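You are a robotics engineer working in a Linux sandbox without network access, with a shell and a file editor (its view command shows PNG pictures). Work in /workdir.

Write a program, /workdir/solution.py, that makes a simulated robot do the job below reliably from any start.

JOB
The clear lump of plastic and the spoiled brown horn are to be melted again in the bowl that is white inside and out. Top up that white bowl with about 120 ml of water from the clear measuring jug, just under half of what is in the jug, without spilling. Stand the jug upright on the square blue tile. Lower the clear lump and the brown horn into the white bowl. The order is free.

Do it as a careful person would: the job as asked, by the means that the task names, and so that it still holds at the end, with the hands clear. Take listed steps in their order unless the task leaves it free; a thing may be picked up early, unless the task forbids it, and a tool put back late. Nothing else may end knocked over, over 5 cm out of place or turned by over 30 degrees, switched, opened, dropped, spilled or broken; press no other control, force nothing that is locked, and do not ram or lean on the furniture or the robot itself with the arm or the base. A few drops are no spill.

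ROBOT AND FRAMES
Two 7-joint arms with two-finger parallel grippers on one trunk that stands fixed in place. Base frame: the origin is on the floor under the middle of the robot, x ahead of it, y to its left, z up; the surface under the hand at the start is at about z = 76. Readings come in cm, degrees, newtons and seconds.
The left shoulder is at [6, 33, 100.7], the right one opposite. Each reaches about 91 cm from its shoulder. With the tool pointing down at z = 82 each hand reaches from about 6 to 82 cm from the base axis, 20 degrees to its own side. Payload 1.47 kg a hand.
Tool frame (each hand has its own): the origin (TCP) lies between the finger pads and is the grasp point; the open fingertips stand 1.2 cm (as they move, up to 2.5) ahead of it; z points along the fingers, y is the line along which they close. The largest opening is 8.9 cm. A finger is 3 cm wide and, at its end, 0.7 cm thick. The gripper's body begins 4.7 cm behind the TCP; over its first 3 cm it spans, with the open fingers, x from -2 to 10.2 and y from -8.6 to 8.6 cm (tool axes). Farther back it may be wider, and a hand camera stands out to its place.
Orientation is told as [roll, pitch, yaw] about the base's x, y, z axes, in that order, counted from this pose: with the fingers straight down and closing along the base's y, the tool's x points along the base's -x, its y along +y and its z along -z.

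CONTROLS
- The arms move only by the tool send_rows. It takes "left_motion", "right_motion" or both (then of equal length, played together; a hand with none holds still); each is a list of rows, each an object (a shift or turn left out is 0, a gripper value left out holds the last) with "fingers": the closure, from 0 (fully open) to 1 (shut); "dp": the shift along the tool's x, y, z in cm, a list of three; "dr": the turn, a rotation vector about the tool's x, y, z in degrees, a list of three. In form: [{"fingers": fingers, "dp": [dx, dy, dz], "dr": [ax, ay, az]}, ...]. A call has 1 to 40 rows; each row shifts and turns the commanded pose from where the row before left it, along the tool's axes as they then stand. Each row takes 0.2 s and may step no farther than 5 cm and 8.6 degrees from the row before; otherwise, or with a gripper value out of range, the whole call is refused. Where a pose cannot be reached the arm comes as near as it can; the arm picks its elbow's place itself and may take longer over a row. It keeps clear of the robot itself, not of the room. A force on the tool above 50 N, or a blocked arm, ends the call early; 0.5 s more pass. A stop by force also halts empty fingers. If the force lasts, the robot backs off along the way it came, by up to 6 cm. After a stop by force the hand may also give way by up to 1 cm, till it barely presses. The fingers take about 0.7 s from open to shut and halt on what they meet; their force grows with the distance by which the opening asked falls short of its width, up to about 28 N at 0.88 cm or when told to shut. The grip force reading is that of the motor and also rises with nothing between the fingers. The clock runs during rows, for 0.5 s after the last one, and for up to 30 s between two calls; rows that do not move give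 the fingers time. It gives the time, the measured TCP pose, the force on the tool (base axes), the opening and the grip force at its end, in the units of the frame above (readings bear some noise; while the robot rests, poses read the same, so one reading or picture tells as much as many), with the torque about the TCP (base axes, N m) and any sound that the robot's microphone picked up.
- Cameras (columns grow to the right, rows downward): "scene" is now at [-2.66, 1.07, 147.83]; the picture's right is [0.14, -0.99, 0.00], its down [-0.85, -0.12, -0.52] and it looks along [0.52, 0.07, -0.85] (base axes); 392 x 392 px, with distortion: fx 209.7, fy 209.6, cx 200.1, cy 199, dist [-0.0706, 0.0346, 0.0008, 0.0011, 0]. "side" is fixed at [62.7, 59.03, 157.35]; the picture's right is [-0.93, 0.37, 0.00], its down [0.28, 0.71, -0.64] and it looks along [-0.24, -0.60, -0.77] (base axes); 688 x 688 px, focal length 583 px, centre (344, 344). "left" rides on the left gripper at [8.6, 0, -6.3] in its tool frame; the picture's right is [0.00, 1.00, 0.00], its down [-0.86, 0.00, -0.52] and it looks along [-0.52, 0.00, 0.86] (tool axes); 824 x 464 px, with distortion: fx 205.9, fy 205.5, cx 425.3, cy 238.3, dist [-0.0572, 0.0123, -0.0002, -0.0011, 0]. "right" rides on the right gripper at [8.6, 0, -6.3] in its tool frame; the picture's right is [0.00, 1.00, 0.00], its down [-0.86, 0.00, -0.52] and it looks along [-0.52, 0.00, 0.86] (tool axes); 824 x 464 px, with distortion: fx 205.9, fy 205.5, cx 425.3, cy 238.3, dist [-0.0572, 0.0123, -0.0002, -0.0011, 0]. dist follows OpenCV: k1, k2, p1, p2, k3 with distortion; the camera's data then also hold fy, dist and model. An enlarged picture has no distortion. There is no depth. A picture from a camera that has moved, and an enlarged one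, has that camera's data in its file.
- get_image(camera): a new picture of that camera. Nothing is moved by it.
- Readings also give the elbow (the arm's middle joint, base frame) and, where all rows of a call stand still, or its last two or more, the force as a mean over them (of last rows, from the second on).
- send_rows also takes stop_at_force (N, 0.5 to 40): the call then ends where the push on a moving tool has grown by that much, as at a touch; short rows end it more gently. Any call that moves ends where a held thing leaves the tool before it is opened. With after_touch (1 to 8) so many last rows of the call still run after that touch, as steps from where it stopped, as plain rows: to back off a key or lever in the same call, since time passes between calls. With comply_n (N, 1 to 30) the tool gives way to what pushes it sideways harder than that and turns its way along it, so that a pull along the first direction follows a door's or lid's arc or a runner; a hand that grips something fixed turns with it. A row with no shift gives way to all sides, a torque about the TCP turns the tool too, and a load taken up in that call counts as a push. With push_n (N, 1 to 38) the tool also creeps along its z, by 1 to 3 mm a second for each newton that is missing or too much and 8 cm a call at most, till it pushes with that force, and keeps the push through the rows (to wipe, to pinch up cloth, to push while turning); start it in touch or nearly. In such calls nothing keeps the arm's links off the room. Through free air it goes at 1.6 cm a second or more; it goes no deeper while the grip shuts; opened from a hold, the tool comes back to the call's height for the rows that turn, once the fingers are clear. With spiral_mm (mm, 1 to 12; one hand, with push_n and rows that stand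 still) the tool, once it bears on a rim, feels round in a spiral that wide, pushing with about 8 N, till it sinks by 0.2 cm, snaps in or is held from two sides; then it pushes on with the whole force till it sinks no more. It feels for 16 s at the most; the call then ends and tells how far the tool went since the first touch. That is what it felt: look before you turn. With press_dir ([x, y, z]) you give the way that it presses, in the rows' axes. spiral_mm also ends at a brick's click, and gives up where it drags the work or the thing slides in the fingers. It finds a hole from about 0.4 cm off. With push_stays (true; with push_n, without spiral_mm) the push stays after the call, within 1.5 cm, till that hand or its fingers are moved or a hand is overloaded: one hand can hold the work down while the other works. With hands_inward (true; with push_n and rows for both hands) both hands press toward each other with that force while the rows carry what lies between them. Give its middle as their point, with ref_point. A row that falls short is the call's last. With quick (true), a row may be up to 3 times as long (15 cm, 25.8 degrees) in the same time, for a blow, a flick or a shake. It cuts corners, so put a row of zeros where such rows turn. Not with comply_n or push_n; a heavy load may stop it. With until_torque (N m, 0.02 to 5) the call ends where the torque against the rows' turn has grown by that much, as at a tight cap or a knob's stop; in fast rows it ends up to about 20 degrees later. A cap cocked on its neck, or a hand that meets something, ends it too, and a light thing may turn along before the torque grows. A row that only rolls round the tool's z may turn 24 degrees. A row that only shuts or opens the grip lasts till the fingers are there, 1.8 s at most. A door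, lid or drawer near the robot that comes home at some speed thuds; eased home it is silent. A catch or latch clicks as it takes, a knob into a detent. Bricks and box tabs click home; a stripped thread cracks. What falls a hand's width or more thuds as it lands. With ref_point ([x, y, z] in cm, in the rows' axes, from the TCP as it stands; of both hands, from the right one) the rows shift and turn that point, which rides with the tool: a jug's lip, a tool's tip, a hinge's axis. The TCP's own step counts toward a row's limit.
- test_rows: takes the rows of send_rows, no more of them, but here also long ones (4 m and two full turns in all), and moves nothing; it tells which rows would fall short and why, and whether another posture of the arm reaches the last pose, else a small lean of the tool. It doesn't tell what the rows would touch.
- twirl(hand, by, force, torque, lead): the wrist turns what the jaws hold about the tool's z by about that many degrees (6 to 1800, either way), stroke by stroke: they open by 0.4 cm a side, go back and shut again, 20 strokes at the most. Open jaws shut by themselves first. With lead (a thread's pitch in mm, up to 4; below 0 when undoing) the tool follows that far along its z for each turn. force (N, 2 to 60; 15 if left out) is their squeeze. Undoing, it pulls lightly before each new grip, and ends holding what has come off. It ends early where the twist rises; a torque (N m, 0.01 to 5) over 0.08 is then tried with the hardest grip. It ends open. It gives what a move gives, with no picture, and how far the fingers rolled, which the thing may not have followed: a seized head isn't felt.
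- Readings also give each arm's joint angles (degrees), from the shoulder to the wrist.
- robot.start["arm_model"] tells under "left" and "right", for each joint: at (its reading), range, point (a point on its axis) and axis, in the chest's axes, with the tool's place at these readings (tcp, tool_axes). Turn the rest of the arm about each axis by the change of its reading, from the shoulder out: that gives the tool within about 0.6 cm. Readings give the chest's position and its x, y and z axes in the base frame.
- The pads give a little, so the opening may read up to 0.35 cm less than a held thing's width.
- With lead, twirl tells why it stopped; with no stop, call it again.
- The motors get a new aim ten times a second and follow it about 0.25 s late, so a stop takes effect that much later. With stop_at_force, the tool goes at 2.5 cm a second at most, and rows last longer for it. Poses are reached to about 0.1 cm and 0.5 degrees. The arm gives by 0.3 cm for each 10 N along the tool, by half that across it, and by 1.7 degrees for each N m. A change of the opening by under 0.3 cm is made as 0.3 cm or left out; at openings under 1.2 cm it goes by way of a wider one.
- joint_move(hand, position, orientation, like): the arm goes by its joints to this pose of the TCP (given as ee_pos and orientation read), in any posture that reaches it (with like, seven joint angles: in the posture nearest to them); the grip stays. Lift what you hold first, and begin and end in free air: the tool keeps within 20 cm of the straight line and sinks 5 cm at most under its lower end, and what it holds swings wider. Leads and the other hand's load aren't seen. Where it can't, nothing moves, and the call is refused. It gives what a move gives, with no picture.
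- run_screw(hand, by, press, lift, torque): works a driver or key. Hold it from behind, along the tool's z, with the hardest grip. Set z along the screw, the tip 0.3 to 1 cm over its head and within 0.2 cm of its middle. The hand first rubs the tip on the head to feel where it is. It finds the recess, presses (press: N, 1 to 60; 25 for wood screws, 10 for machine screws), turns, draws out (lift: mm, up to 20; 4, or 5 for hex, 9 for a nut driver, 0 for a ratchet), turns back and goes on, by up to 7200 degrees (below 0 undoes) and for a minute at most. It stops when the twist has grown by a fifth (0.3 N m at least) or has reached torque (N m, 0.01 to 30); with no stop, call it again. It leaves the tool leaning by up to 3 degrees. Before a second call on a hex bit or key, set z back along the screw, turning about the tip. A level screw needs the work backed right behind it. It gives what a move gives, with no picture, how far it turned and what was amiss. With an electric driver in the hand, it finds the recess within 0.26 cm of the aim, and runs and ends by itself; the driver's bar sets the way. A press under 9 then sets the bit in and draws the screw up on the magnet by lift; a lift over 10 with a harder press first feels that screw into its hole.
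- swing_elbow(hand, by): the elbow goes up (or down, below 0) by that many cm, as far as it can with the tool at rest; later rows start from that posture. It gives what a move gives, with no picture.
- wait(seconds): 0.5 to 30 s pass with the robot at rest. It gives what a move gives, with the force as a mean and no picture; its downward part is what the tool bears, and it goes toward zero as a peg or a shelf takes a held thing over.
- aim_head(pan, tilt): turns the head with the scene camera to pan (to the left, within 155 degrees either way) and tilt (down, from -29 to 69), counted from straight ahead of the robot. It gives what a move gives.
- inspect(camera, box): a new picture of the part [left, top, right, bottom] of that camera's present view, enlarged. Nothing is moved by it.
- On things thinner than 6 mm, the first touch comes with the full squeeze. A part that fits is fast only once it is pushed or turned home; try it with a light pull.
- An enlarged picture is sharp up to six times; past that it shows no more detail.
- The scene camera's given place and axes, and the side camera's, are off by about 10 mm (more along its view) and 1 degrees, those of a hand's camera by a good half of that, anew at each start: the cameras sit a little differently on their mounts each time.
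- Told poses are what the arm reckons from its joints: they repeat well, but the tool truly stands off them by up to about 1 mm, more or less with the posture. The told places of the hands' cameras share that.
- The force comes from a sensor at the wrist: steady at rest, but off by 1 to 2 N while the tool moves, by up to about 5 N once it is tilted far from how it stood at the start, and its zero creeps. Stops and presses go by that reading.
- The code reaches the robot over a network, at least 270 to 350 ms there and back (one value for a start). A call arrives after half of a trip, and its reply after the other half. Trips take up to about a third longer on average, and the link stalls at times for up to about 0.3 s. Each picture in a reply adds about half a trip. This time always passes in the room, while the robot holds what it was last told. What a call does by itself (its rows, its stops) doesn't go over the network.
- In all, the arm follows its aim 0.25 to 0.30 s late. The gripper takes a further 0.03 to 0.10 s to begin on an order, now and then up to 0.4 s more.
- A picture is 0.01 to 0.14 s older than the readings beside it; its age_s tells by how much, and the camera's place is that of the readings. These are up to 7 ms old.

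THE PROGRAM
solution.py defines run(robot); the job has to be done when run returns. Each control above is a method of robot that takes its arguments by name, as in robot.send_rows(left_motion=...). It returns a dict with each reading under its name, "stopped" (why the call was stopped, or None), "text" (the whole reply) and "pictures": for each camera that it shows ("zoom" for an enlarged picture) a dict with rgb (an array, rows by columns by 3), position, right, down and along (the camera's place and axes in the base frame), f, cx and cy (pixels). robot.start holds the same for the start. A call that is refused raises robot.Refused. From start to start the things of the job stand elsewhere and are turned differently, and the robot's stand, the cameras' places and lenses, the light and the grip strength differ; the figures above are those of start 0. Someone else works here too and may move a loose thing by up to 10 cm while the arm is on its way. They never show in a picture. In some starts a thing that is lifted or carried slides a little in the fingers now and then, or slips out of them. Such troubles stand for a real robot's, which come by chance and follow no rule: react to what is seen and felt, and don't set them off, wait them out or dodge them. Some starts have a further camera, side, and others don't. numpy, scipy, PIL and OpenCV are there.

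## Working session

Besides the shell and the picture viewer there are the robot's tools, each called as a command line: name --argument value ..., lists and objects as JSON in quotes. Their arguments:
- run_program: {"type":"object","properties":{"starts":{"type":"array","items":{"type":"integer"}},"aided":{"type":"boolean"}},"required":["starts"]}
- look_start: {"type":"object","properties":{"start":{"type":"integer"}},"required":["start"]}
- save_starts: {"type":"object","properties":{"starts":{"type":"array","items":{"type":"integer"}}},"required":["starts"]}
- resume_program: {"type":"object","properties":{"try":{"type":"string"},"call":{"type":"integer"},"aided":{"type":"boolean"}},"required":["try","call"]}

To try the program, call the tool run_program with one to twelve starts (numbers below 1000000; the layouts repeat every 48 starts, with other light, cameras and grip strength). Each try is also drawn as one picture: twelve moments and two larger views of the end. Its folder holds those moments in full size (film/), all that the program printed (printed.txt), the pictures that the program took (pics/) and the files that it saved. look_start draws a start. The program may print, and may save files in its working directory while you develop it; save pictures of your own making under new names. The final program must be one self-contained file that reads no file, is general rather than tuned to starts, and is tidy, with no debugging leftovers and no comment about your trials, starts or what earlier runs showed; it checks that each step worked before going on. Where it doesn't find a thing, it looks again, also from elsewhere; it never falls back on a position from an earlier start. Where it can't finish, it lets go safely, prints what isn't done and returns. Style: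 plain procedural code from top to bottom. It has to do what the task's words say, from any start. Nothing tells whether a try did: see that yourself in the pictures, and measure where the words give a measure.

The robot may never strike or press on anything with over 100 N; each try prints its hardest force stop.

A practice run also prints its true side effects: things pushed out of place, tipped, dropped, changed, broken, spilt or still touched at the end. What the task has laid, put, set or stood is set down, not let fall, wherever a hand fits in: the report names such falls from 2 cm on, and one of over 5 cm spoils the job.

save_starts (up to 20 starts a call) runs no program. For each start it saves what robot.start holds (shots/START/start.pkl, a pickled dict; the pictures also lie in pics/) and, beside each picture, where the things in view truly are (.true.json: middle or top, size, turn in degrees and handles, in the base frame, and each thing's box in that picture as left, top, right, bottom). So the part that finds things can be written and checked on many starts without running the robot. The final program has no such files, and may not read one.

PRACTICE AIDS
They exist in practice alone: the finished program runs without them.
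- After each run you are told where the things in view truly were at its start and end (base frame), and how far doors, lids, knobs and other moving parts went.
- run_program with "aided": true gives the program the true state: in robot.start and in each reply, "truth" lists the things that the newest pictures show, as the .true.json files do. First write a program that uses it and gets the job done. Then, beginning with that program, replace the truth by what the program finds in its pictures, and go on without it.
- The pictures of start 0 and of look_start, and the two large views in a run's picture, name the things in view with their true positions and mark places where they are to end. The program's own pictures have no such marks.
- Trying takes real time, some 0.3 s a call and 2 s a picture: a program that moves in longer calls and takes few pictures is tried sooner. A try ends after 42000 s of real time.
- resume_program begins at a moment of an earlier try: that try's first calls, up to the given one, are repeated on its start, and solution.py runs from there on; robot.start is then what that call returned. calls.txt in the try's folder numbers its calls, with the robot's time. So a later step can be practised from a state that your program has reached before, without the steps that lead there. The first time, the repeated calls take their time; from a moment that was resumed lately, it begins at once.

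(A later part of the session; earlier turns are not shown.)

```bash
cd /workdir; wc -l dev/main.py; sed -n 1,420p dev/main.py
```

```text
1254 dev/main.py
"""Lower the lump and the horn into the white bowl, top it up from the jug, and stand the jug on the tile.

Lengths are in cm, angles in degrees, volumes in ml; places are in the robot's base frame. A pose is a pair of
a place and axes. "rig" holds the robot and what is known about it, "world" what has been seen and done.
"""
import itertools

import cv2
import numpy as np
from scipy import ndimage
from scipy.optimize import least_squares
from scipy.spatial.transform import Rotation

# The robot
SHOULDER = {'left': np.array([6.0, 33.0, 100.7]), 'right': np.array([6.0, -33.0, 100.7])}
PARKED = {'left': np.array([48.0, 45.0, 110.0]), 'right': np.array([30.0, -58.0, 112.0])}
WRIST_LENGTH = 24.7                      # from the wrist to the TCP
WRIST_REACH = 69.0                       # from the shoulder to the wrist, with a margin
FULL_OPENING = 8.9
FINGERTIP = 2.4                          # how far the fingertips may stand ahead of the TCP
LENS = np.array([8.6, 0.0, -6.3])        # the hand camera in the tool frame
HEAD = 'scene'                           # the head's camera
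DOWN = np.diag([-1.0, 1.0, -1.0])        # the tool's axes at orientation [0, 0, 0]
UP = np.array([0.0, 0.0, 1.0])

# The table and the things on it
TABLE = 76.0
MAT = TABLE + 0.3
WORKPLACE = (np.array([55.0, 5.0, TABLE]), (38.0, 52.0))     # middle and half sizes of what is searched
WOOD = np.array([0.2, 0.3])                                  # the top's chroma in a balanced picture
BOWL_RADIUS, BOWL_RIM, BOWL_FLOOR = 7.55, MAT + 6.1, MAT + 0.8
BOWL_ML_PER_CM = 141.0
TILE_SIDE, TILE_TOP = 15.0, TABLE + 0.7
HORN_HEIGHT = 6.4
JUG_HEIGHT, JUG_FOOT, JUG_RIM, JUG_FLOOR, JUG_FLARE = 14.5, 5.03, 5.87, 0.4, 3.4
JUG_LIP = np.array([-7.05, 0.0, JUG_HEIGHT])                 # jug frame: origin under its axis, x toward the handle
JUG_HOLD = np.array([0.0, 5.65, 12.6])                       # on the wall opposite the scale
JUG_KEEPS = np.array([(52.0, 76.5), (97.0, 72.5), (137.0, 69.5), (178.0, 66.5), (240.0, 62.5), (275.0, 60.5)])  # ml, tilt

# The job
POUR_ML = 120.0
HELD_BACK_ML = 14.0                      # what the first go aims short by, as water can't be taken out again
DRY_TILT = 55.0                          # a tilt of the jug at which nothing runs out yet
CARRY = BOWL_RIM + 3.0                   # height of the carried jug's foot
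CLEAR = TABLE + 21.0                     # height of the TCP at which the hand passes over everything
JUG_OPENING, PINCH_OPENING = 4.2, 6.0
PINCHED = {'lump': (0.1, 3.0), 'horn': (1.8, 4.2)}           # openings at which these are well held
EMPTY = 0.03                             # shut fingers read less than this with nothing between them
STEPS = {'lump': 'lower the clear lump into the white bowl', 'horn': 'lower the brown horn into the white bowl',
         'water': 'top up the white bowl with 120 ml', 'jug': 'stand the jug on the blue tile'}


class Trouble(Exception):
    """A step can't be done as things stand."""


def require(condition, complaint):
    if not condition:
        raise Trouble(complaint)


# ---------------------------------------------------------------- geometry

def turn(axis, angle):
    """The rotation matrix about 'x', 'y' or 'z'; an array of angles gives an array of them."""
    return Rotation.from_rotvec(np.multiply.outer(angle, np.eye(3)['xyz'.index(axis)]), degrees=True).as_matrix()


def wrap(angle):
    return (angle + 180.0) % 360.0 - 180.0


def heading(vector):
    return np.degrees(np.arctan2(vector[1], vector[0]))


def toward(angle):
    return np.array([np.cos(np.radians(angle)), np.sin(np.radians(angle)), 0.0])


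def at_height(place, z):
    return np.array([place[0], place[1], z])


def apart(a, b):
    return float(np.hypot(a[0] - b[0], a[1] - b[1]))


def ring(radius, z, count=36, start=0.0, end=360.0):
    angles = np.radians(np.linspace(start, end, count + 1))
    return np.column_stack([radius * np.cos(angles), radius * np.sin(angles), np.full(count + 1, z)])


def grid(middle, half, step):
    """Level places round a middle, as an array [along x, along y, 3]."""
    half = np.broadcast_to(half, 2)
    xs, ys = (middle[i] + step * np.arange(-round(half[i] / step), round(half[i] / step) + 1) for i in (0, 1))
    return np.stack([*np.meshgrid(xs, ys, indexing='ij'), np.full((len(xs), len(ys)), middle[2])], -1)


def tool_axes(camera_side, lean=0.0):
    """Fingers down with the camera toward a heading; a lean swings the fingertips that way too."""
    return turn('z', camera_side) @ turn('y', -lean) @ turn('z', 180.0) @ DOWN


def wrist(hand, pose):
    """The wrist's place, seen from the shoulder."""
    return pose[0] - WRIST_LENGTH * pose[1][:, 2] - SHOULDER[hand]


def stretch(hand, poses):
    return max(np.linalg.norm(wrist(hand, pose)) for pose in poses)


def drawn_in(hand, pose):
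    """The pose, moved toward the shoulder as far as the arm needs."""
    place, axes = pose
    while stretch(hand, [(place, axes)]) > WRIST_REACH - 1.0:
        place = place - 0.5 * toward(heading(wrist(hand, (place, axes))))
    return place, axes


def outward(hand, place):
    return heading(place - SHOULDER[hand])


def swing_and_twist(axes):
    """Splits tool axes into a lean from the vertical (a rotation vector) and the camera's side."""
    hinge = np.cross(-UP, axes[:, 2])
    swing = hinge / max(np.linalg.norm(hinge), 1e-9) * np.arccos(np.clip(-axes[2, 2], -1.0, 1.0))
    return swing, heading(Rotation.from_rotvec(-swing).apply(axes[:, 0]))


def winding(hand, pose):
    """About how far the last joint is wound from its middle, where the camera points away from the shoulder."""
    return wrap(swing_and_twist(pose[1])[1] - heading(wrist(hand, pose)))


def turn_needed(hand, start, wound, goal):
    """The turn about the vertical from start to goal that doesn't wind the last joint past its stop."""
    rough = winding(hand, goal) - wound + wrap(heading(wrist(hand, goal)) - heading(wrist(hand, start)))
    return rough + wrap(swing_and_twist(goal[1])[1] - swing_and_twist(start[1])[1] - rough)


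# ---------------------------------------------------------------- motion

def pose_of(rig, hand):
    reading = rig['reading']
    axes = Rotation.from_euler('xyz', reading[hand + '_orientation'], degrees=True).as_matrix() @ DOWN
    return np.array(reading[hand + '_ee_pos'], float), axes


def opening_of(rig, hand):
    return rig['reading'][hand + '_gripper_width']


def wound_now(rig, hand):
    """The present winding, counted on past half a turn where the last joint's reading says so."""
    joint = rig['reading'][hand + '_joint angles'][6] * (1.0 if hand == 'left' else -1.0)
    return joint + wrap(winding(hand, pose_of(rig, hand)) - joint)


def rows_through(start, poses, step, swing):
    place, axes = start
    rows = []
    for goal, goal_axes in poses:
        spin = Rotation.from_matrix(axes.T @ goal_axes).as_rotvec(degrees=True)
        count = int(np.ceil(max(np.linalg.norm(goal - place) / step, np.linalg.norm(spin) / swing, 1e-6)))
        for _ in range(count):
            rows.append({'dp': (axes.T @ (goal - place) / count).tolist(), 'dr': (spin / count).tolist()})
            axes = axes @ Rotation.from_rotvec(spin / count, degrees=True).as_matrix()
        place = goal
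    return rows


def reachable(rig, hand, poses):
    rows = rows_through(pose_of(rig, hand), poses, 400.0, 170.0)
    try:
        return 'would fall short' not in rig['robot'].test_rows(**{hand + '_motion': rows})['text']
    except rig['robot'].Refused:
        return False


def move(rig, hand, poses, step=4.0, swing=8.0, **options):
    """Moves the TCP through the poses; tells whether it got to the last one without a stop."""
    rows = rows_through(pose_of(rig, hand), poses, step, swing)
    for first in range(0, len(rows), 40):
        rig['reading'] = rig['robot'].send_rows(**{hand + '_motion': rows[first:first + 40]}, **options)
        if rig['reading']['stopped']:
            return False
    place, axes = pose_of(rig, hand)
    off = np.degrees(Rotation.from_matrix(axes.T @ poses[-1][1]).magnitude())
    return np.linalg.norm(place - poses[-1][0]) < 0.7 and off < 3.0


def route(rig, hand, goal, other_way=False, count=1):
    """Poses on a straight line to the goal that turn the hand the way its last joint allows."""
    start = pose_of(rig, hand)
    total = turn_needed(hand, start, wound_now(rig, hand), goal)
    if other_way:
        total -= np.copysign(360.0, winding(hand, goal))
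    swing, side = swing_and_twist(start[1])
    goal_swing = swing_and_twist(goal[1])[0]
    return [(start[0] + part * (goal[0] - start[0]),
             Rotation.from_rotvec(swing + part * (goal_swing - swing)).as_matrix() @ tool_axes(side + part * total))
            for part in np.linspace(0.0, 1.0, max(int(abs(total) / 60.0) + 1, count) + 1)[1:]]


def go_over(rig, hand, goals):
    """Brings the hand above the first of the poses that it can come down to; gives that pose's index, or None."""
    for index, goal in enumerate(goals):
        above = drawn_in(hand, (at_height(goal[0], max(CLEAR, goal[0][2] + 9.0)), goal[1]))
        for other_way in (False, True) if abs(winding(hand, goal)) > 150.0 else (False,):
            way = route(rig, hand, above, other_way)
            if reachable(rig, hand, way + [(goal[0] + 9.0 * UP, goal[1]), goal]):
                return index if move(rig, hand, way) else None
    return None


def shift_height(rig, hand, z, step=4.0, **options):
    place, axes = pose_of(rig, hand)
    return move(rig, hand, [(at_height(place, z), axes)], step, **options)


def rise(rig, hand):
    """Takes the hand straight up out of its work, and on to where it is clear of everything."""
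    place, axes = pose_of(rig, hand)
    if place[2] < CLEAR - 0.5:
        lifted = (at_height(place, min(place[2] + 9.0, CLEAR)), axes)
        move(rig, hand, [lifted, drawn_in(hand, (at_height(place, CLEAR), axes))], 2.5)


def lower_to_touch(rig, hand, z, force=3.5):
    """Goes straight down to z, or till the hand or what it holds touches; gives the TCP's height."""
    shift_height(rig, hand, z, 0.4, stop_at_force=force)
    return pose_of(rig, hand)[0][2]


def park(rig, hand):
    if np.linalg.norm(pose_of(rig, hand)[0] - PARKED[hand]) > 1.0:
        rise(rig, hand)
        side = outward(hand, PARKED[hand]) + np.clip(wound_now(rig, hand), -120.0, 120.0)
        move(rig, hand, route(rig, hand, (PARKED[hand], tool_axes(side))))


def untwist(rig):
    """Where the left upper arm has rolled far, rolls it back; the hand must be empty and high."""
    reading = rig['reading']
    if abs(reading['left_joint angles'][2]) > 25.0:
        plain = [-heading(wrist('left', pose_of(rig, 'left'))), 0.0, 0.0, 110.0, 0.0, 80.0, wound_now(rig, 'left')]
        try:
            rig['reading'] = rig['robot'].joint_move(hand='left', position=reading['left_ee_pos'],
                                                     orientation=reading['left_orientation'], like=plain)
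        except rig['robot'].Refused:
            pass


def set_opening(rig, hand, opening):
    """Drives the fingers to an opening; gives the opening that they reached."""
    closure = float(np.clip(1.0 - opening / FULL_OPENING, 0.0, 1.0))
    rig['reading'] = rig['robot'].send_rows(**{hand + '_motion': [{'fingers': closure}]})
    return opening_of(rig, hand)


def rest(rig, seconds):
    rig['reading'] = rig['robot'].wait(seconds=seconds)


# ---------------------------------------------------------------- cameras

def project(picture, points):
    """Pixel coordinates of points; those behind the camera land far outside the picture."""
    offset = np.asarray(points, float) - picture['position']
    depth = np.maximum(offset @ picture['along'], 1e-3)
    x, y = offset @ picture['right'] / depth, offset @ picture['down'] / depth
    if 'dist' in picture:
        k1, k2 = picture['dist'][:2]
        r2 = np.minimum(x * x + y * y, 6.0)
        x, y = x * (1 + k1 * r2 + k2 * r2 * r2), y * (1 + k1 * r2 + k2 * r2 * r2)
    return np.stack([picture['cx'] + picture['f'] * x, picture['cy'] + picture['f'] * y], -1)


def back_project(picture, pixels, z):
    """Where the rays through pixels of an enlarged picture meet the level z."""
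    rays = (picture['along'] + (pixels[..., :1] - picture['cx']) / picture['f'] * picture['right']
            + (pixels[..., 1:] - picture['cy']) / picture['f'] * picture['down'])
    return picture['position'] + rays * ((z - picture['position'][2]) / rays[..., 2])[..., None]


def remounted(picture, error):
    """The picture with its camera moved by a mount error: a shift and a turn in the camera's own axes."""
    axes = np.column_stack([picture['right'], picture['down'], picture['along']])
    right, down, along = (axes @ Rotation.from_rotvec(error[3:], degrees=True).as_matrix()).T
    return dict(picture, position=picture['position'] + axes @ error[:3], right=right, down=down, along=along)


def calibrated(rig, hand, picture):
    """The picture without its camera's mount error and colour cast."""
    rgb = np.clip(picture['rgb'] * rig['gain'][hand] + 0.5, 0, 255).astype(np.uint8)
    return dict(remounted(picture, rig['mount'][hand]), rgb=rgb, hand=hand)


def look(rig, hand, middle, radius):
    """An enlarged picture of the level disc or oval round a point, from where the hand is, or from the head."""
    camera = rig['robot'].start['pictures'][hand]
    if hand != HEAD:
        place, axes = pose_of(rig, hand)
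        pitched = axes @ turn('y', -31.2)
        camera = dict(camera, position=place + axes @ LENS, right=pitched[:, 1], down=-pitched[:, 0], along=pitched[:, 2])
    outline = project(camera, middle + ring(1.0, 0.0) * [*np.broadcast_to(radius, 2), 0.0])
    size = np.array(camera['rgb'].shape[1::-1])
    low = np.clip(outline.min(0), 0, size - 40)
    high = np.clip(outline.max(0), low + 40, size)
    reply = rig['robot'].inspect(camera=hand, box=[int(value) for value in (*low, *high)])
    return calibrated(rig, hand, reply['pictures']['zoom'])


def put_camera(rig, hand, place, side=None):
    """Brings the hand's camera to a place, or as near as the arm reaches, with the fingers down."""
    axes = tool_axes(outward(hand, place) if side is None else side)
    rise(rig, hand)
    if move(rig, hand, route(rig, hand, drawn_in(hand, (place - axes @ LENS, axes)))) and hand == 'left':
        untwist(rig)


def survey(rig, shift=(0.0, 0.0)):
    """Pictures of the whole workplace from four places, which can be shifted for a fresh look."""
    stations = [('right', (30.0, -25.0, 120.0), 160.0, [((40.0, -22.0), (24.0, 34.0))]),
                ('right', (55.0, -25.0, 118.0), 20.0, [((44.0, -18.0), (26.0, 32.0))]),
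                ('left', (28.0, 17.0, 120.0), 190.0, [((38.0, 25.0), (22.0, 36.0)), ((68.0, 10.0), (24.0, 34.0))]),
                ('left', (62.0, 15.0, 118.0), 0.0, [((54.0, 12.0), (36.0, 44.0))])]
    pictures = []
    for hand, place, side, ovals in stations:
        if hand == 'left':
            park(rig, 'right')
        elif pose_of(rig, 'left')[0][1] < 8.0:
            park(rig, 'left')
        put_camera(rig, hand, np.add(place, (*shift, 0.0)), side)
        pictures += [look(rig, hand, at_height(middle, TABLE), radii) for middle, radii in ovals]
    return pictures


def plan_view(picture, middle, half, z, scale):
    """The picture redrawn as a map of the level z, with scale pixels to the cm."""
    points = grid(at_height(middle, z), half, 1.0 / scale)
    pixels = (project(picture, points) - 0.5).astype(np.float32)
    shrink = picture['f'] / np.linalg.norm(at_height(middle, z) - picture['position']) / scale
    smooth = cv2.GaussianBlur(picture['rgb'], (0, 0), max(0.4 * shrink, 0.5))
    rgb = cv2.remap(smooth, pixels[..., 0], pixels[..., 1], cv2.INTER_LINEAR, borderMode=cv2.BORDER_REPLICATE)
    seen = ((pixels > 1) & (pixels < np.array(smooth.shape[1::-1]) - 2)).all(-1)
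    return {'rgb': rgb, 'seen': seen, 'points': points, 'scale': scale}


def chroma(rgb):
    """Log ratios of red to green and of green to blue."""
    return -np.diff(np.log(np.asarray(rgb, np.float32) + 6.0), axis=-1)


def matched_spots(first, second):
    """Places on the table's level at which two pictures show the same detail, with the detail's true height."""
    scale, patch, leeway = 8, 22, 32
    views = [plan_view(picture, *WORKPLACE, TABLE, scale) for picture in (first, second)]
    greys = [cv2.cvtColor(view['rgb'], cv2.COLOR_RGB2GRAY).astype(np.float32) for view in views]
    greys = [cv2.GaussianBlur(grey, (0, 0), 1.0) / (cv2.GaussianBlur(grey, (0, 0), 14.0) + 10.0) for grey in greys]
    both = ndimage.minimum_filter(views[0]['seen'] & views[1]['seen'], 2 * patch + 1, mode='constant')
    spots = []
    for row, column in itertools.product(*(range(patch + leeway, size - patch - leeway, 20) for size in both.shape)):
        if not both[row, column]:
            continue
        near, far = (np.s_[row - r:row + r + 1, column - r:column + r + 1] for r in (patch, patch + leeway))
        fit = cv2.matchTemplate(greys[1][far], greys[0][near], cv2.TM_CCOEFF_NORMED)
        i, j = np.unravel_index(fit.argmax(), fit.shape)
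        rivals = fit.copy()
        rivals[max(i - 4, 0):i + 5, max(j - 4, 0):j + 5] = 0.0
        if fit[i, j] < 0.75 or rivals.max() > fit[i, j] - 0.03 or not 0 < min(i, j) <= max(i, j) < 2 * leeway:
            continue
        di, dj = (0.5 * (a - c) / min(a - 2 * b + c, -1e-6) for a, b, c in (fit[i - 1:i + 2, j], fit[i, j - 1:j + 2]))
        red, green, _ = np.median(views[0]['rgb'][near], (0, 1))
        place = views[0]['points'][row, column]
        spots.append((place, place + np.array([i + di - leeway, j + dj - leeway, 0.0]) / scale,
                      MAT if green > 1.3 * red else TABLE))
    return spots


def mount_errors(pictures):
    """How the hands' cameras sit off their mounts, from pictures that must agree on the table's details."""
    links = []
    for one, other in itertools.combinations(pictures, 2):
        spots = matched_spots(one, other) if apart(one['position'], other['position']) > 1.0 else []
        if spots:
            here, there, level = (np.array(part) for part in zip(*spots))
            links.append(([(one, project(one, here)), (other, project(other, there))], level))

    def misfit(errors):
        mounts = dict(zip(('left', 'right'), errors.reshape(2, 6)))
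        gaps = [np.subtract(*(back_project(remounted(picture, mounts[picture['hand']]), pixels, level)[:, :2]
                              for picture, pixels in pair)).ravel() for pair, level in links]
        return np.concatenate(gaps + [0.08 * errors])

    errors = np.zeros(12)
    for tolerance in (0.5, 0.15, 0.06):
        errors = least_squares(misfit, errors, loss='cauchy', f_scale=tolerance).x
    return dict(zip(('left', 'right'), errors.reshape(2, 6)))


def colour_gain(pictures):
    """Factors for red, green and blue that give the wooden top its usual colour."""
    rgb = np.concatenate([picture['rgb'][::4, ::4].reshape(-1, 3) for picture in pictures])
    colours = chroma(rgb[rgb[:, 0] > 70])
    wooden = colours[((colours > (0.05, 0.1)) & (colours < (0.5, 0.7))).all(1)]
    red, yellow = np.median(wooden, axis=0) - WOOD if len(wooden) else (0.0, 0.0)
    return np.exp([-red, 0.0, yellow])


# ---------------------------------------------------------------- fitting outlines to pictures

def with_edges(pictures, place, size):
    """The pictures with their edges, smoothed to a size in cm near a place.

    An edge is a complex number: its direction doubled, its strength set against the edges round it.
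```

```bash
cd /workdir; sed -n 420,830p dev/main.py
```

```text
    An edge is a complex number: its direction doubled, its strength set against the edges round it.
    """
    results = []
    for picture in pictures:
        blur = max(size * picture['f'] / np.linalg.norm(place - picture['position']), 0.8)
        image = cv2.GaussianBlur(np.log(picture['rgb'].astype(np.float32) + 12.0), (0, 0), blur)
        field = ((cv2.Sobel(image, -1, 0, 1) - 1j * cv2.Sobel(image, -1, 1, 0)) ** 2).sum(-1)
        field = ndimage.gaussian_filter(field, blur)
        strength = np.abs(field)
        usual = cv2.GaussianBlur(strength, (0, 0), 4.0 * blur) + 0.5 * strength + 2.0 * np.median(strength) + 1e-9
        results.append(dict(picture, edges=field / usual))
    return results


def sample(image, pixels):
    """The image's values at pixel coordinates, and which of these lie inside it."""
    inside = ((pixels > 2) & (pixels < np.array(image.shape[1::-1]) - 2)).all(-1)
    rows, columns = (np.where(inside, pixels[..., i] - 0.5, 0.0) for i in (1, 0))
    return ndimage.map_coordinates(image, [rows, columns], order=1) * inside, inside


def outline_fit(pictures, curves):
    """How well edges run along curves, given as arrays [..., points, 3]: about 1 at best, 0 by chance."""
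    total, count = 0.0, 0.0
    for picture, curve in itertools.product(pictures, curves):
        pixels = project(picture, curve)
        along = np.diff(pixels[..., 0] + 1j * pixels[..., 1], axis=-1)
        edges, inside = sample(picture['edges'], 0.5 * (pixels[..., 1:, :] + pixels[..., :-1, :]))
        total = total + (edges * np.exp(-2j * np.angle(along))).real.sum(-1)
        count = count + inside.sum(-1)
    return total / np.maximum(count, sum(curve.shape[-2] - 1 for curve in curves))


def placed(curves, trials):
    """Curves of a thing's own frame, put at each trial's x, y, z and heading."""
    axes = turn('z', trials[..., 3])
    return [trials[..., None, :3] + curve @ np.swapaxes(axes, -1, -2) for curve in curves]


def climb(score, start, steps):
    """The numbers near the start with the best score, and that score; the score rates an array of trials."""
    moves = np.array(list(itertools.product(*[(0.0, -step, step) if step else (0.0,) for step in steps])))
    best = np.array(start, float)
    for size in (1.0, 0.5, 0.25):
        for _ in range(12):
            values = score(best + size * moves)
            best = best + size * moves[values.argmax()]
            if values.argmax() == 0:
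                break
    return best, values.max()


def peaks(places, scores, least, spacing):
    """The places with the best scores, none nearer to a better one than the spacing."""
    places, scores, found = places.reshape(-1, 3), scores.ravel().copy(), []
    while scores.max() > least and len(found) < 4:
        found.append(places[scores.argmax()])
        scores[np.linalg.norm(places - found[-1], axis=1) < spacing] = -np.inf
    return found


# ---------------------------------------------------------------- finding the bowls and the tile

def find_bowls(pictures, near, half):
    """The middles of the bowls that are white inside, and of the others; the clearest first."""
    rough, fine = (with_edges(pictures, near, size) for size in (0.25, 0.1))
    rim, inner, outer = (ring(BOWL_RADIUS + beyond, BOWL_RIM - MAT) for beyond in (-0.15, -0.6, 0.7))
    shades = [np.log(cv2.GaussianBlur(picture['rgb'][..., 0], (0, 0), 1.5) + 10.0) for picture in pictures]

    def score(edges, places):
        places, contrast, count = places[..., None, :], 0.0, 0.0
        for picture, shade in zip(pictures, shades):
            (light, seen), (dark, also) = (sample(shade, project(picture, places + curve)) for curve in (inner, outer))
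            contrast, count = contrast + (np.tanh(2.0 * (light - dark)) * seen * also).sum(-1), count + seen.sum(-1)
        return 0.5 * (outline_fit(edges, [places + rim]) + contrast / np.maximum(count, len(rim)))

    white, others, places = [], [], grid(at_height(near, MAT), half, 0.6)
    for place in peaks(places, score(rough, places), 0.36, 12.0):
        middle, _ = climb(lambda trials: score(fine, trials), place, (0.3, 0.3, 0.0))
        lining = [sample(chroma(picture['rgb'])[..., 1], project(picture, middle + ring(5.5, BOWL_RIM - MAT)))
                  for picture in pictures]
        yellow = np.median(np.concatenate([values[inside] for values, inside in lining]))
        (white if abs(yellow) < 0.3 else others).append(middle)
    return white, others


def bowl_level(rig, bowl):
    """The height of the water in the white bowl, from where its far wall darkens as the head sees it; or None."""
    picture = look(rig, HEAD, at_height(bowl, BOWL_RIM), 14.0)
    white, others = find_bowls([picture], bowl, 5.0)
    if not white + others:
        return None
    edges, rim = with_edges([picture], bowl, 0.08), ring(BOWL_RADIUS, BOWL_RIM - MAT, 72)
    middle, _ = climb(lambda trials: outline_fit(edges, [trials[:, None] + rim]), (white + others)[0], (0.06, 0.06, 0.0))
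    heights, away = np.arange(1.6, 5.4, 0.01), heading(middle - picture['position'])
    arcs = middle + np.array([ring(6.06 + 0.19 * z, z, 40, away - 60.0, away + 40.0) for z in heights])
    shade = np.log(cv2.GaussianBlur(picture['rgb'][..., 0].astype(np.float32), (0, 0), 0.8) + 10.0)
    steps = np.tanh(np.gradient(sample(shade, project(picture, arcs))[0], heights, axis=0)).mean(1)
    steps = ndimage.gaussian_filter1d(steps, 5.0)
    return heights[steps.argmax()] if steps.max() > np.median(steps) + 0.15 else None


def tints(picture, near, half, z, scale):
    """A plan view with how much redder and yellower than the wood each place is."""
    view = plan_view(picture, near, half, z, scale)
    red, yellow = np.moveaxis(cv2.GaussianBlur(chroma(view['rgb']), (0, 0), 1.0) - WOOD, -1, 0)
    return dict(view, red=red, yellow=yellow)


def find_tile(pictures, near, half):
    """The middle of the blue tile's top, or None."""
    views = [tints(picture, near, np.add(half, 8.0), TILE_TOP, 2) for picture in pictures]
    blue = np.any([view['seen'] & (view['red'] < -0.22) & (view['yellow'] < -0.36) for view in views], axis=0)
    share = ndimage.uniform_filter(blue.astype(float), 27, mode='constant')
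    if share.max() < 0.3:
        return None
    start = views[0]['points'].reshape(-1, 3)[share.argmax()]
    side = np.linspace([TILE_SIDE / 2, -7.0, 0.0], [TILE_SIDE / 2, 7.0, 0.0], 11)
    sides = [side @ turn('z', angle) for angle in (0.0, 90.0, 180.0, 270.0)]
    trials = np.array([(*place, angle) for place in grid(start, 4.5, 0.5).reshape(-1, 3) for angle in range(0, 90, 3)])
    rough, fine = (with_edges(pictures, start, size) for size in (0.25, 0.1))
    best = trials[outline_fit(rough, placed(sides, trials)).argmax()]
    best, fit = climb(lambda near_by: outline_fit(fine, placed(sides, near_by)), best, (0.2, 0.2, 0.0, 1.5))
    return best[:3] if fit > 0.35 else None


# ---------------------------------------------------------------- finding the lump and the horn

def patches(view, mask):
    """The mask's patches that lie wholly in view, each with its places, its half thickness at them and its area."""
    labels, _ = ndimage.label(ndimage.binary_fill_holes(ndimage.binary_opening(mask, iterations=view['scale'] // 4)))
    border = ~ndimage.binary_erosion(view['seen'], iterations=2)
    depth = ndimage.distance_transform_edt(labels > 0) / view['scale']
    for label, count in enumerate(np.bincount(labels.ravel())):
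        if label and count > 5 * view['scale'] ** 2:
            patch = labels == label
            if (patch & border).sum() < view['scale']:
                yield patch, view['points'][patch], depth[patch], count / view['scale'] ** 2


def horn_shapes(picture, near, half):
    """For each brown patch of the horn's size: the middle of its thick end, and where its tip shows.

    The glossy dark end may look greyish; such pixels count too, unless they join the horn to something large.
    """
    view = tints(picture, near, np.add(half, 8.0), TABLE + 1.0, 8)
    red, yellow = view['red'], view['yellow']
    wooden = view['rgb'][view['seen'] & (np.hypot(red, yellow) < 0.08), 0]
    light = view['rgb'][..., 0] / (np.percentile(wooden, 60) if len(wooden) else 150.0)
    brown = view['seen'] & (red > -0.02) & (red < 0.5) & ((red + yellow > 0.2) | ((light < 0.6) & (red > 0.03)))
    glossy = view['seen'] & (light > 0.2) & (light < 0.8) & (red > -0.15) & (red < 0.5) & (yellow < np.minimum(red - 0.07, -0.08))
    shapes = []
    for mask in (ndimage.binary_closing(brown | glossy, iterations=2), brown):
        for patch, places, depth, area in patches(view, mask):
            tinted = np.percentile(yellow[patch], 85) > 0.18 and np.percentile(red[patch], 75) < 0.35
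            if 1.0 < depth.max() < 2.3 and 6.0 < area < 36.0 and tinted:
                middle = places[depth > depth.max() - 0.12].mean(0)
                if all(apart(middle, shape[0]) > 5.0 for shape in shapes):
                    shapes.append((middle, places[np.linalg.norm(places - middle, axis=1).argmax()]))
    return shapes


def lump_shapes(picture, near, half):
    """For each patch of the lump's size that dulls the colour under it: its middle and one of its ends."""
    view = plan_view(picture, near, np.add(half, 8.0), TABLE + 0.6, 4)
    rgb = cv2.GaussianBlur(view['rgb'], (0, 0), 1.0)
    ground = cv2.medianBlur(rgb, 61)
    usual = chroma(ground)
    colourful = (usual ** 2).sum(-1)
    pale = 1.0 - (chroma(rgb) * usual).sum(-1) / np.maximum(colourful, 0.01)
    lit = (rgb.sum(-1) > 0.7 * ground.sum(-1)) & (ground.max(-1) > 0.25 * np.median(picture['rgb'][..., 0]) + 20.0)
    shapes = []
    for patch, places, depth, area in patches(view, view['seen'] & (pale > 0.16) & lit & (colourful > 0.04)):
        middle = places.mean(0)
        spread, directions = np.linalg.eigh(np.cov((places - middle).T))
        if 0.9 < depth.max() < 2.8 and 10.0 < area < 48.0 and spread[2] < 9.0 and np.percentile(pale[patch], 30) < 0.6:
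            shapes.append((middle, middle + 4.5 * directions[:, 2]))
    return shapes


def shapes_of(world, name, pictures, near, half):
    """The shapes of the lump or the horn in the pictures, but for those where other things are known to be."""
    finder = lump_shapes if name == 'lump' else horn_shapes
    taken = [(world['bowl'], BOWL_RADIUS), (world['jug'][0], JUG_RIM + 1.0)]
    if name == 'lump':
        taken += [(place, BOWL_RADIUS + 1.0) for place in world['other bowls'] + [world['tile']]]
    return [shape for picture in pictures for shape in finder(picture, near, half)
            if all(apart(shape[0], place) > radius for place, radius in taken)]


def likely_shapes(world, name, pictures):
    """One shape for each place in the workplace where the thing seems to be; those seen most often first."""
    shapes, likely = shapes_of(world, name, pictures, *WORKPLACE), []
    for shape in sorted(shapes, key=lambda one: -sum(apart(one[0], other[0]) < 2.5 for other in shapes)):
        if all(apart(shape[0], other[0]) > 4.0 for other in likely):
            likely.append(shape)
    return likely


def shape_near(rig, world, hand, name, place, radius):
    """The thing's shape nearest to a place in a new picture, or None."""
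    picture = look(rig, hand, at_height(place, TABLE + 2.0), radius)
    return min(shapes_of(world, name, [picture], place, radius), key=lambda shape: apart(shape[0], place), default=None)


def locate(rig, world, name):
    """Finds the lump or the horn from right above it; searches the workplace if it isn't where it was."""
    for shift in (None, (0.0, 0.0), (8.0, -8.0), (-4.0, 10.0)):
        if shift is None:
            guesses = [world[name]] if world[name] else []
        else:
            guesses = likely_shapes(world, name, survey(rig, shift))
        for shape in guesses[:3]:
            for _ in range(3):
                place = shape[0]
                put_camera(rig, 'left', at_height(place, TABLE + 32.0))
                shape = shape_near(rig, world, 'left', name, place, 18.0)
                if shape is None:
                    break
                if apart(shape[0], place) < 3.0:
                    world[name] = shape
                    return
    world[name] = None
    raise Trouble(f'the {name} is nowhere to be seen')


def seen_in_bowl(rig, world, name):
    """Whether the thing is in the white bowl: the horn shows brown there, the clear lump must show nowhere round it."""
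    put_camera(rig, 'left', at_height(world['bowl'], TABLE + 32.0))
    picture = look(rig, 'left', at_height(world['bowl'], BOWL_RIM), 14.0)
    if name == 'lump':
        beside = [shape for shape in shapes_of(world, name, [picture], world['bowl'], 14.0)
                  if apart(shape[0], world['bowl']) < 14.0]
        return not beside and set_opening(rig, 'left', 0.0) < EMPTY
    view = tints(picture, world['bowl'], BOWL_RADIUS, BOWL_RIM, 4)
    inside = np.linalg.norm((view['points'] - world['bowl'])[..., :2], axis=-1) < BOWL_RADIUS - 0.8
    return (inside & (view['red'] > -0.04)).sum() / view['scale'] ** 2 > 2.0


# ---------------------------------------------------------------- finding the jug and reading its level

def water_radius(level):
    return 4.83 + 0.06 * level


def volume_at(level):
    return np.pi / 0.18 * (water_radius(level) ** 3 - water_radius(JUG_FLOOR) ** 3)


def tube_outlines(line, across, deep, eye):
    """The two outlines that an eye sees of an oval tube round a line in the jug's middle plane."""
    along = np.gradient(line, axis=0)
    normal = np.cross(along, [0.0, 1.0, 0.0])
    halves = np.stack([np.outer(across * np.ones(len(line)), [0.0, 1.0, 0.0]),
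                       normal * (deep / np.linalg.norm(normal, axis=1))[:, None]], 1)
    outlines = []
    for side in (-1.0, 1.0):
        points = line
        for _ in range(6):
            parts = np.einsum('nij,nj->ni', halves, side * np.cross(along, points - eye))
            points = line + np.einsum('ni,nij->nj', parts / np.linalg.norm(parts, axis=1)[:, None], halves)
        outlines.append(points)
    return outlines


def jug_curves(eye):
    """What an eye, given in the jug's frame, sees of it: rim and spout, foot, scale, handle and wall."""
    bulge = 1.18 * np.exp(-(np.linspace(-180.0, 180.0, 73) / 16.5) ** 2)
    curves = [ring(JUG_RIM + bulge, JUG_HEIGHT, 72), ring(JUG_FOOT, 0.65)]
    curves += [ring(water_radius(z) + 0.27, z, 3, -112.0, -95.0) for z in (6.63, 9.48, 12.13)]
    handle = ([(6.1 + 0.4 * k, 0.0, 13.35) for k in range(5)]
              + [(8.3, 0.0, 13.3), (8.9, 0.0, 13.0), (9.3, 0.0, 12.6), (9.55, 0.0, 12.1)]
              + [(9.6 - 0.028 * k, 0.0, 11.5 - 0.75 * k) for k in range(11)])
    curves += tube_outlines(np.array(handle), 1.1, 0.5, eye)
    if np.hypot(eye[0], eye[1]) > 9.0:
        heights = np.linspace(1.0, 13.5, 13)
        curves += tube_outlines(np.outer(heights, UP), 5.07 + 0.057 * heights, 5.07 + 0.057 * heights, eye)
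    return curves


def jug_fit(pictures, trials):
    """How well the pictures show the standing jug at each of some trials (x, y, z, heading) close to the first."""
    foot, axes = trials[0, :3], turn('z', trials[0, 3])
    return np.mean([outline_fit([picture], placed(jug_curves((picture['position'] - foot) @ axes), trials))
                    for picture in pictures], axis=0)


def spot_jug(pictures, near, half, step):
    """Roughly where the jug's foot is, going by its round outlines, or None."""
    rings = [ring(JUG_RIM, JUG_HEIGHT), ring(JUG_FOOT, 0.65), ring(water_radius(3.7), 3.7)]
    places = grid(near, half, step)
    scores = outline_fit(with_edges(pictures, near, 0.2), [places[..., None, :] + curve for curve in rings])
    return (peaks(places, scores, 0.25, 5.0) + [None])[0]


def fit_jug(pictures, foot, handles):
    """The standing jug's foot and the heading of its handle, from a rough foot and some headings; or None."""
    rough, fine = (with_edges(pictures, foot + 7.0 * UP, size) for size in (0.22, 0.08))
    best = max(([*foot, handle] for handle in handles), key=lambda trial: jug_fit(rough, np.array([trial]))[0])
    lift = 0.15 if len(pictures) > 1 else 0.0
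    best, _ = climb(lambda trials: jug_fit(rough, trials), best, (0.2, 0.2, lift, 2.5))
    turned = best + np.outer(sorted(range(-20, 21, 2), key=abs), [0.0, 0.0, 0.0, 1.0])
    best, fit = climb(lambda trials: jug_fit(fine, trials), turned[jug_fit(fine, turned).argmax()], (0.1, 0.1, lift, 1.0))
    return (best[:3], best[3]) if fit > 0.36 else None


def read_water(pictures, jug, lowest, highest):
    """The volume in the jug, from the upper side of the water's far edge in slanting pictures; or None."""
    levels, scores = np.arange(lowest, highest + 0.6, 0.02), []
    for picture in with_edges(pictures, jug[0] + 3.0 * UP, 0.05):
        if apart(picture['position'], jug[0]) > 10.0:
            foot = climb(lambda trials: jug_fit([picture], trials), [*jug[0], jug[1]], (0.05, 0.05, 0.05, 0.0))[0][:3]
            away = heading(foot - picture['position'])
            edges = np.array([ring(water_radius(z), z, 40, away - 70.0, away + 70.0) for z in levels])
            scores.append(outline_fit([picture], [foot + edges]))
    if not scores:
        return None
    score = np.mean(scores, axis=0)
    best = np.where(levels < highest, score, 0.0).argmax()
    above = best + np.argmax(score[best:] < 0.6 * score[best])
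    return volume_at(levels[above] - 0.26) if score[best] > 0.35 and 0 < best < above else None


def study_jug(rig, world):
    """Finds how the jug stands and how much it holds, from above and from either side; looks again if need be."""
    levels = (1.6, 4.6) if world['pours'] else (3.0, 5.0)
    jug = None
    for attempt, (sideways, beyond) in enumerate(((18.0, 6.0), (15.0, -10.0), (21.0, 0.0), (13.0, 12.0))):
        foot = world['jug'][0]
        out, pictures = outward('left', foot), []
        for side in (-sideways, 0.0, sideways):
            put_camera(rig, 'left', at_height(foot + side * toward(out + 90.0) + beyond * toward(out), TABLE + 37.0), out)
            pictures.append(look(rig, 'left', foot + 9.0 * UP, 14.0))
        spot = spot_jug(pictures, foot, 11.0, 0.4)
        jug = None if spot is None else fit_jug(pictures, spot, range(0, 360, 5))
        if jug is None:
            spot = spot_jug(survey(rig, (4.0 * attempt, 0.0)), *WORKPLACE, 0.6)
            world['jug'] = world['jug'] if spot is None else (spot, 0.0)
            continue
        world['jug'], world['water'] = jug, read_water(pictures, jug, *levels)
        tile = find_tile(pictures, jug[0], 4.0) if apart(jug[0], world['tile']) < 8.0 else None
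        world['tile'] = world['tile'] if tile is None else tile
        if world['water'] is not None:
            return
    require(jug is not None, "the jug can't be made out")


# ---------------------------------------------------------------- keeping clear of things

def obstacles(world, *but):
    """What stands on the table, but for the named things, as upright cylinders: middle, radius and top."""
    foot, handle = world['jug']
    top = foot[2] + JUG_HEIGHT
    things = [('jug', foot + along * toward(handle), radius, top) for along, radius in ((0.0, 6.0), (-5.0, 2.2), (8.0, 2.3))]
    things += [('bowl', world['bowl'], BOWL_RADIUS, BOWL_RIM)]
    things += [('other bowl', place, BOWL_RADIUS, BOWL_RIM) for place in world['other bowls']]
    for name, radius, top in (('horn', 1.8, TABLE + HORN_HEIGHT), ('lump', 2.2, TABLE + 1.3)):
        if name not in world['done'] and world[name]:
            middle, end = world[name]
            things += [(name, middle + part * (end - middle), radius, top) for part in (0.0, 0.5, -0.5 * (name == 'lump'))]
    return [thing[1:] for thing in things if thing[0] not in but]


def hand_points(opening):
    """Points on the fingers, their links, the gripper's body, the camera and the wrist, in the tool frame."""
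    links = 5.2 + 0.42 * opening
    slabs = [(-1.5, 1.5, opening / 2 + 0.7, FINGERTIP), (-1.5, 1.5, opening / 2 + 1.8, -1.0), (-2.1, 2.1, links, -4.0),
             (-2.1, 11.0, 4.0, -5.5), (-5.5, 11.0, 5.5, -8.5), (-6.0, 6.0, 6.0, -15.0), (-6.0, 6.0, 6.0, -WRIST_LENGTH)]
    return np.array([(x, y, z) for back, front, wide, z in slabs
                     for x in np.linspace(back, front, 6) for y in np.linspace(-wide, wide, 7)])


def least_height(place, offsets, things, margin=1.0):
    """How high the TCP has to be over a place for points at these offsets from it to clear the things."""
    least = -np.inf
    for middle, radius, top in things:
        over = np.linalg.norm((place + offsets - middle)[:, :2], axis=1) < radius + margin
        least = max([least, *(top + 0.8 - offsets[over, 2])])
    return least


def fitting_poses(hand, options, opening, things):
    """Of (cost, pose) options, the poses that the arm reaches and the hand has room for; the cheapest first."""
    points, ranked = hand_points(opening), []
    for cost, (place, axes) in options:
        if stretch(hand, [(place + 9.0 * UP, axes)]) < WRIST_REACH:
            tight, roomy = (least_height(place, points @ axes.T, things, margin) <= place[2] for margin in (1.0, 3.0))
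            if tight:
                ranked.append((cost + 2.0 * (not roomy), len(ranked), (place, axes)))
    return [pose for _, _, pose in sorted(ranked)]


def low_route(rig, world, hand, name, goal):
    """Poses that carry a small thing to the goal no higher than what is on the way demands."""
    start = pose_of(rig, hand)
    line = [start] + route(rig, hand, goal, count=14)
    across = toward(heading(goal[0] - start[0]) + 90.0)
    things = obstacles(world, name) + [(world['bowl'], BOWL_RADIUS + 3.0, BOWL_RIM)]
    shunned = [(place, BOWL_RADIUS + 2.0, BOWL_RIM + 8.0) for place in world['other bowls']]
    points, load = hand_points(opening_of(rig, hand)), np.vstack([ring(radius, -5.2, 12) for radius in (2.0, 4.2)])
    options = []
    for bend in (0.0, -5.0, 5.0, -10.0, 10.0):
        curve = [(place + bend * np.sin(np.pi * k / (len(line) - 1)) * across, axes) for k, (place, axes) in enumerate(line)]
        heights = [max(least_height(place, np.vstack([points @ axes.T, load]), things), TABLE + 6.0) for place, axes in curve]
        heights = ndimage.maximum_filter1d(heights, 3)
        way = [(at_height(place, z), axes) for (place, axes), z in zip(curve, heights)]
        cost = (heights.sum() + 0.6 * abs(bend) + 10.0 * sum(least_height(place, load, shunned) > 0.0 for place, _ in way)
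                + 100.0 * max(stretch(hand, way) - WRIST_REACH, 0.0)
                + 10.0 * max(min(start[0][0], goal[0][0]) - min(place[0] for place, _ in way), 0.0))
        options.append((cost, len(options), way))
    return min(options)[2] + [goal]
```

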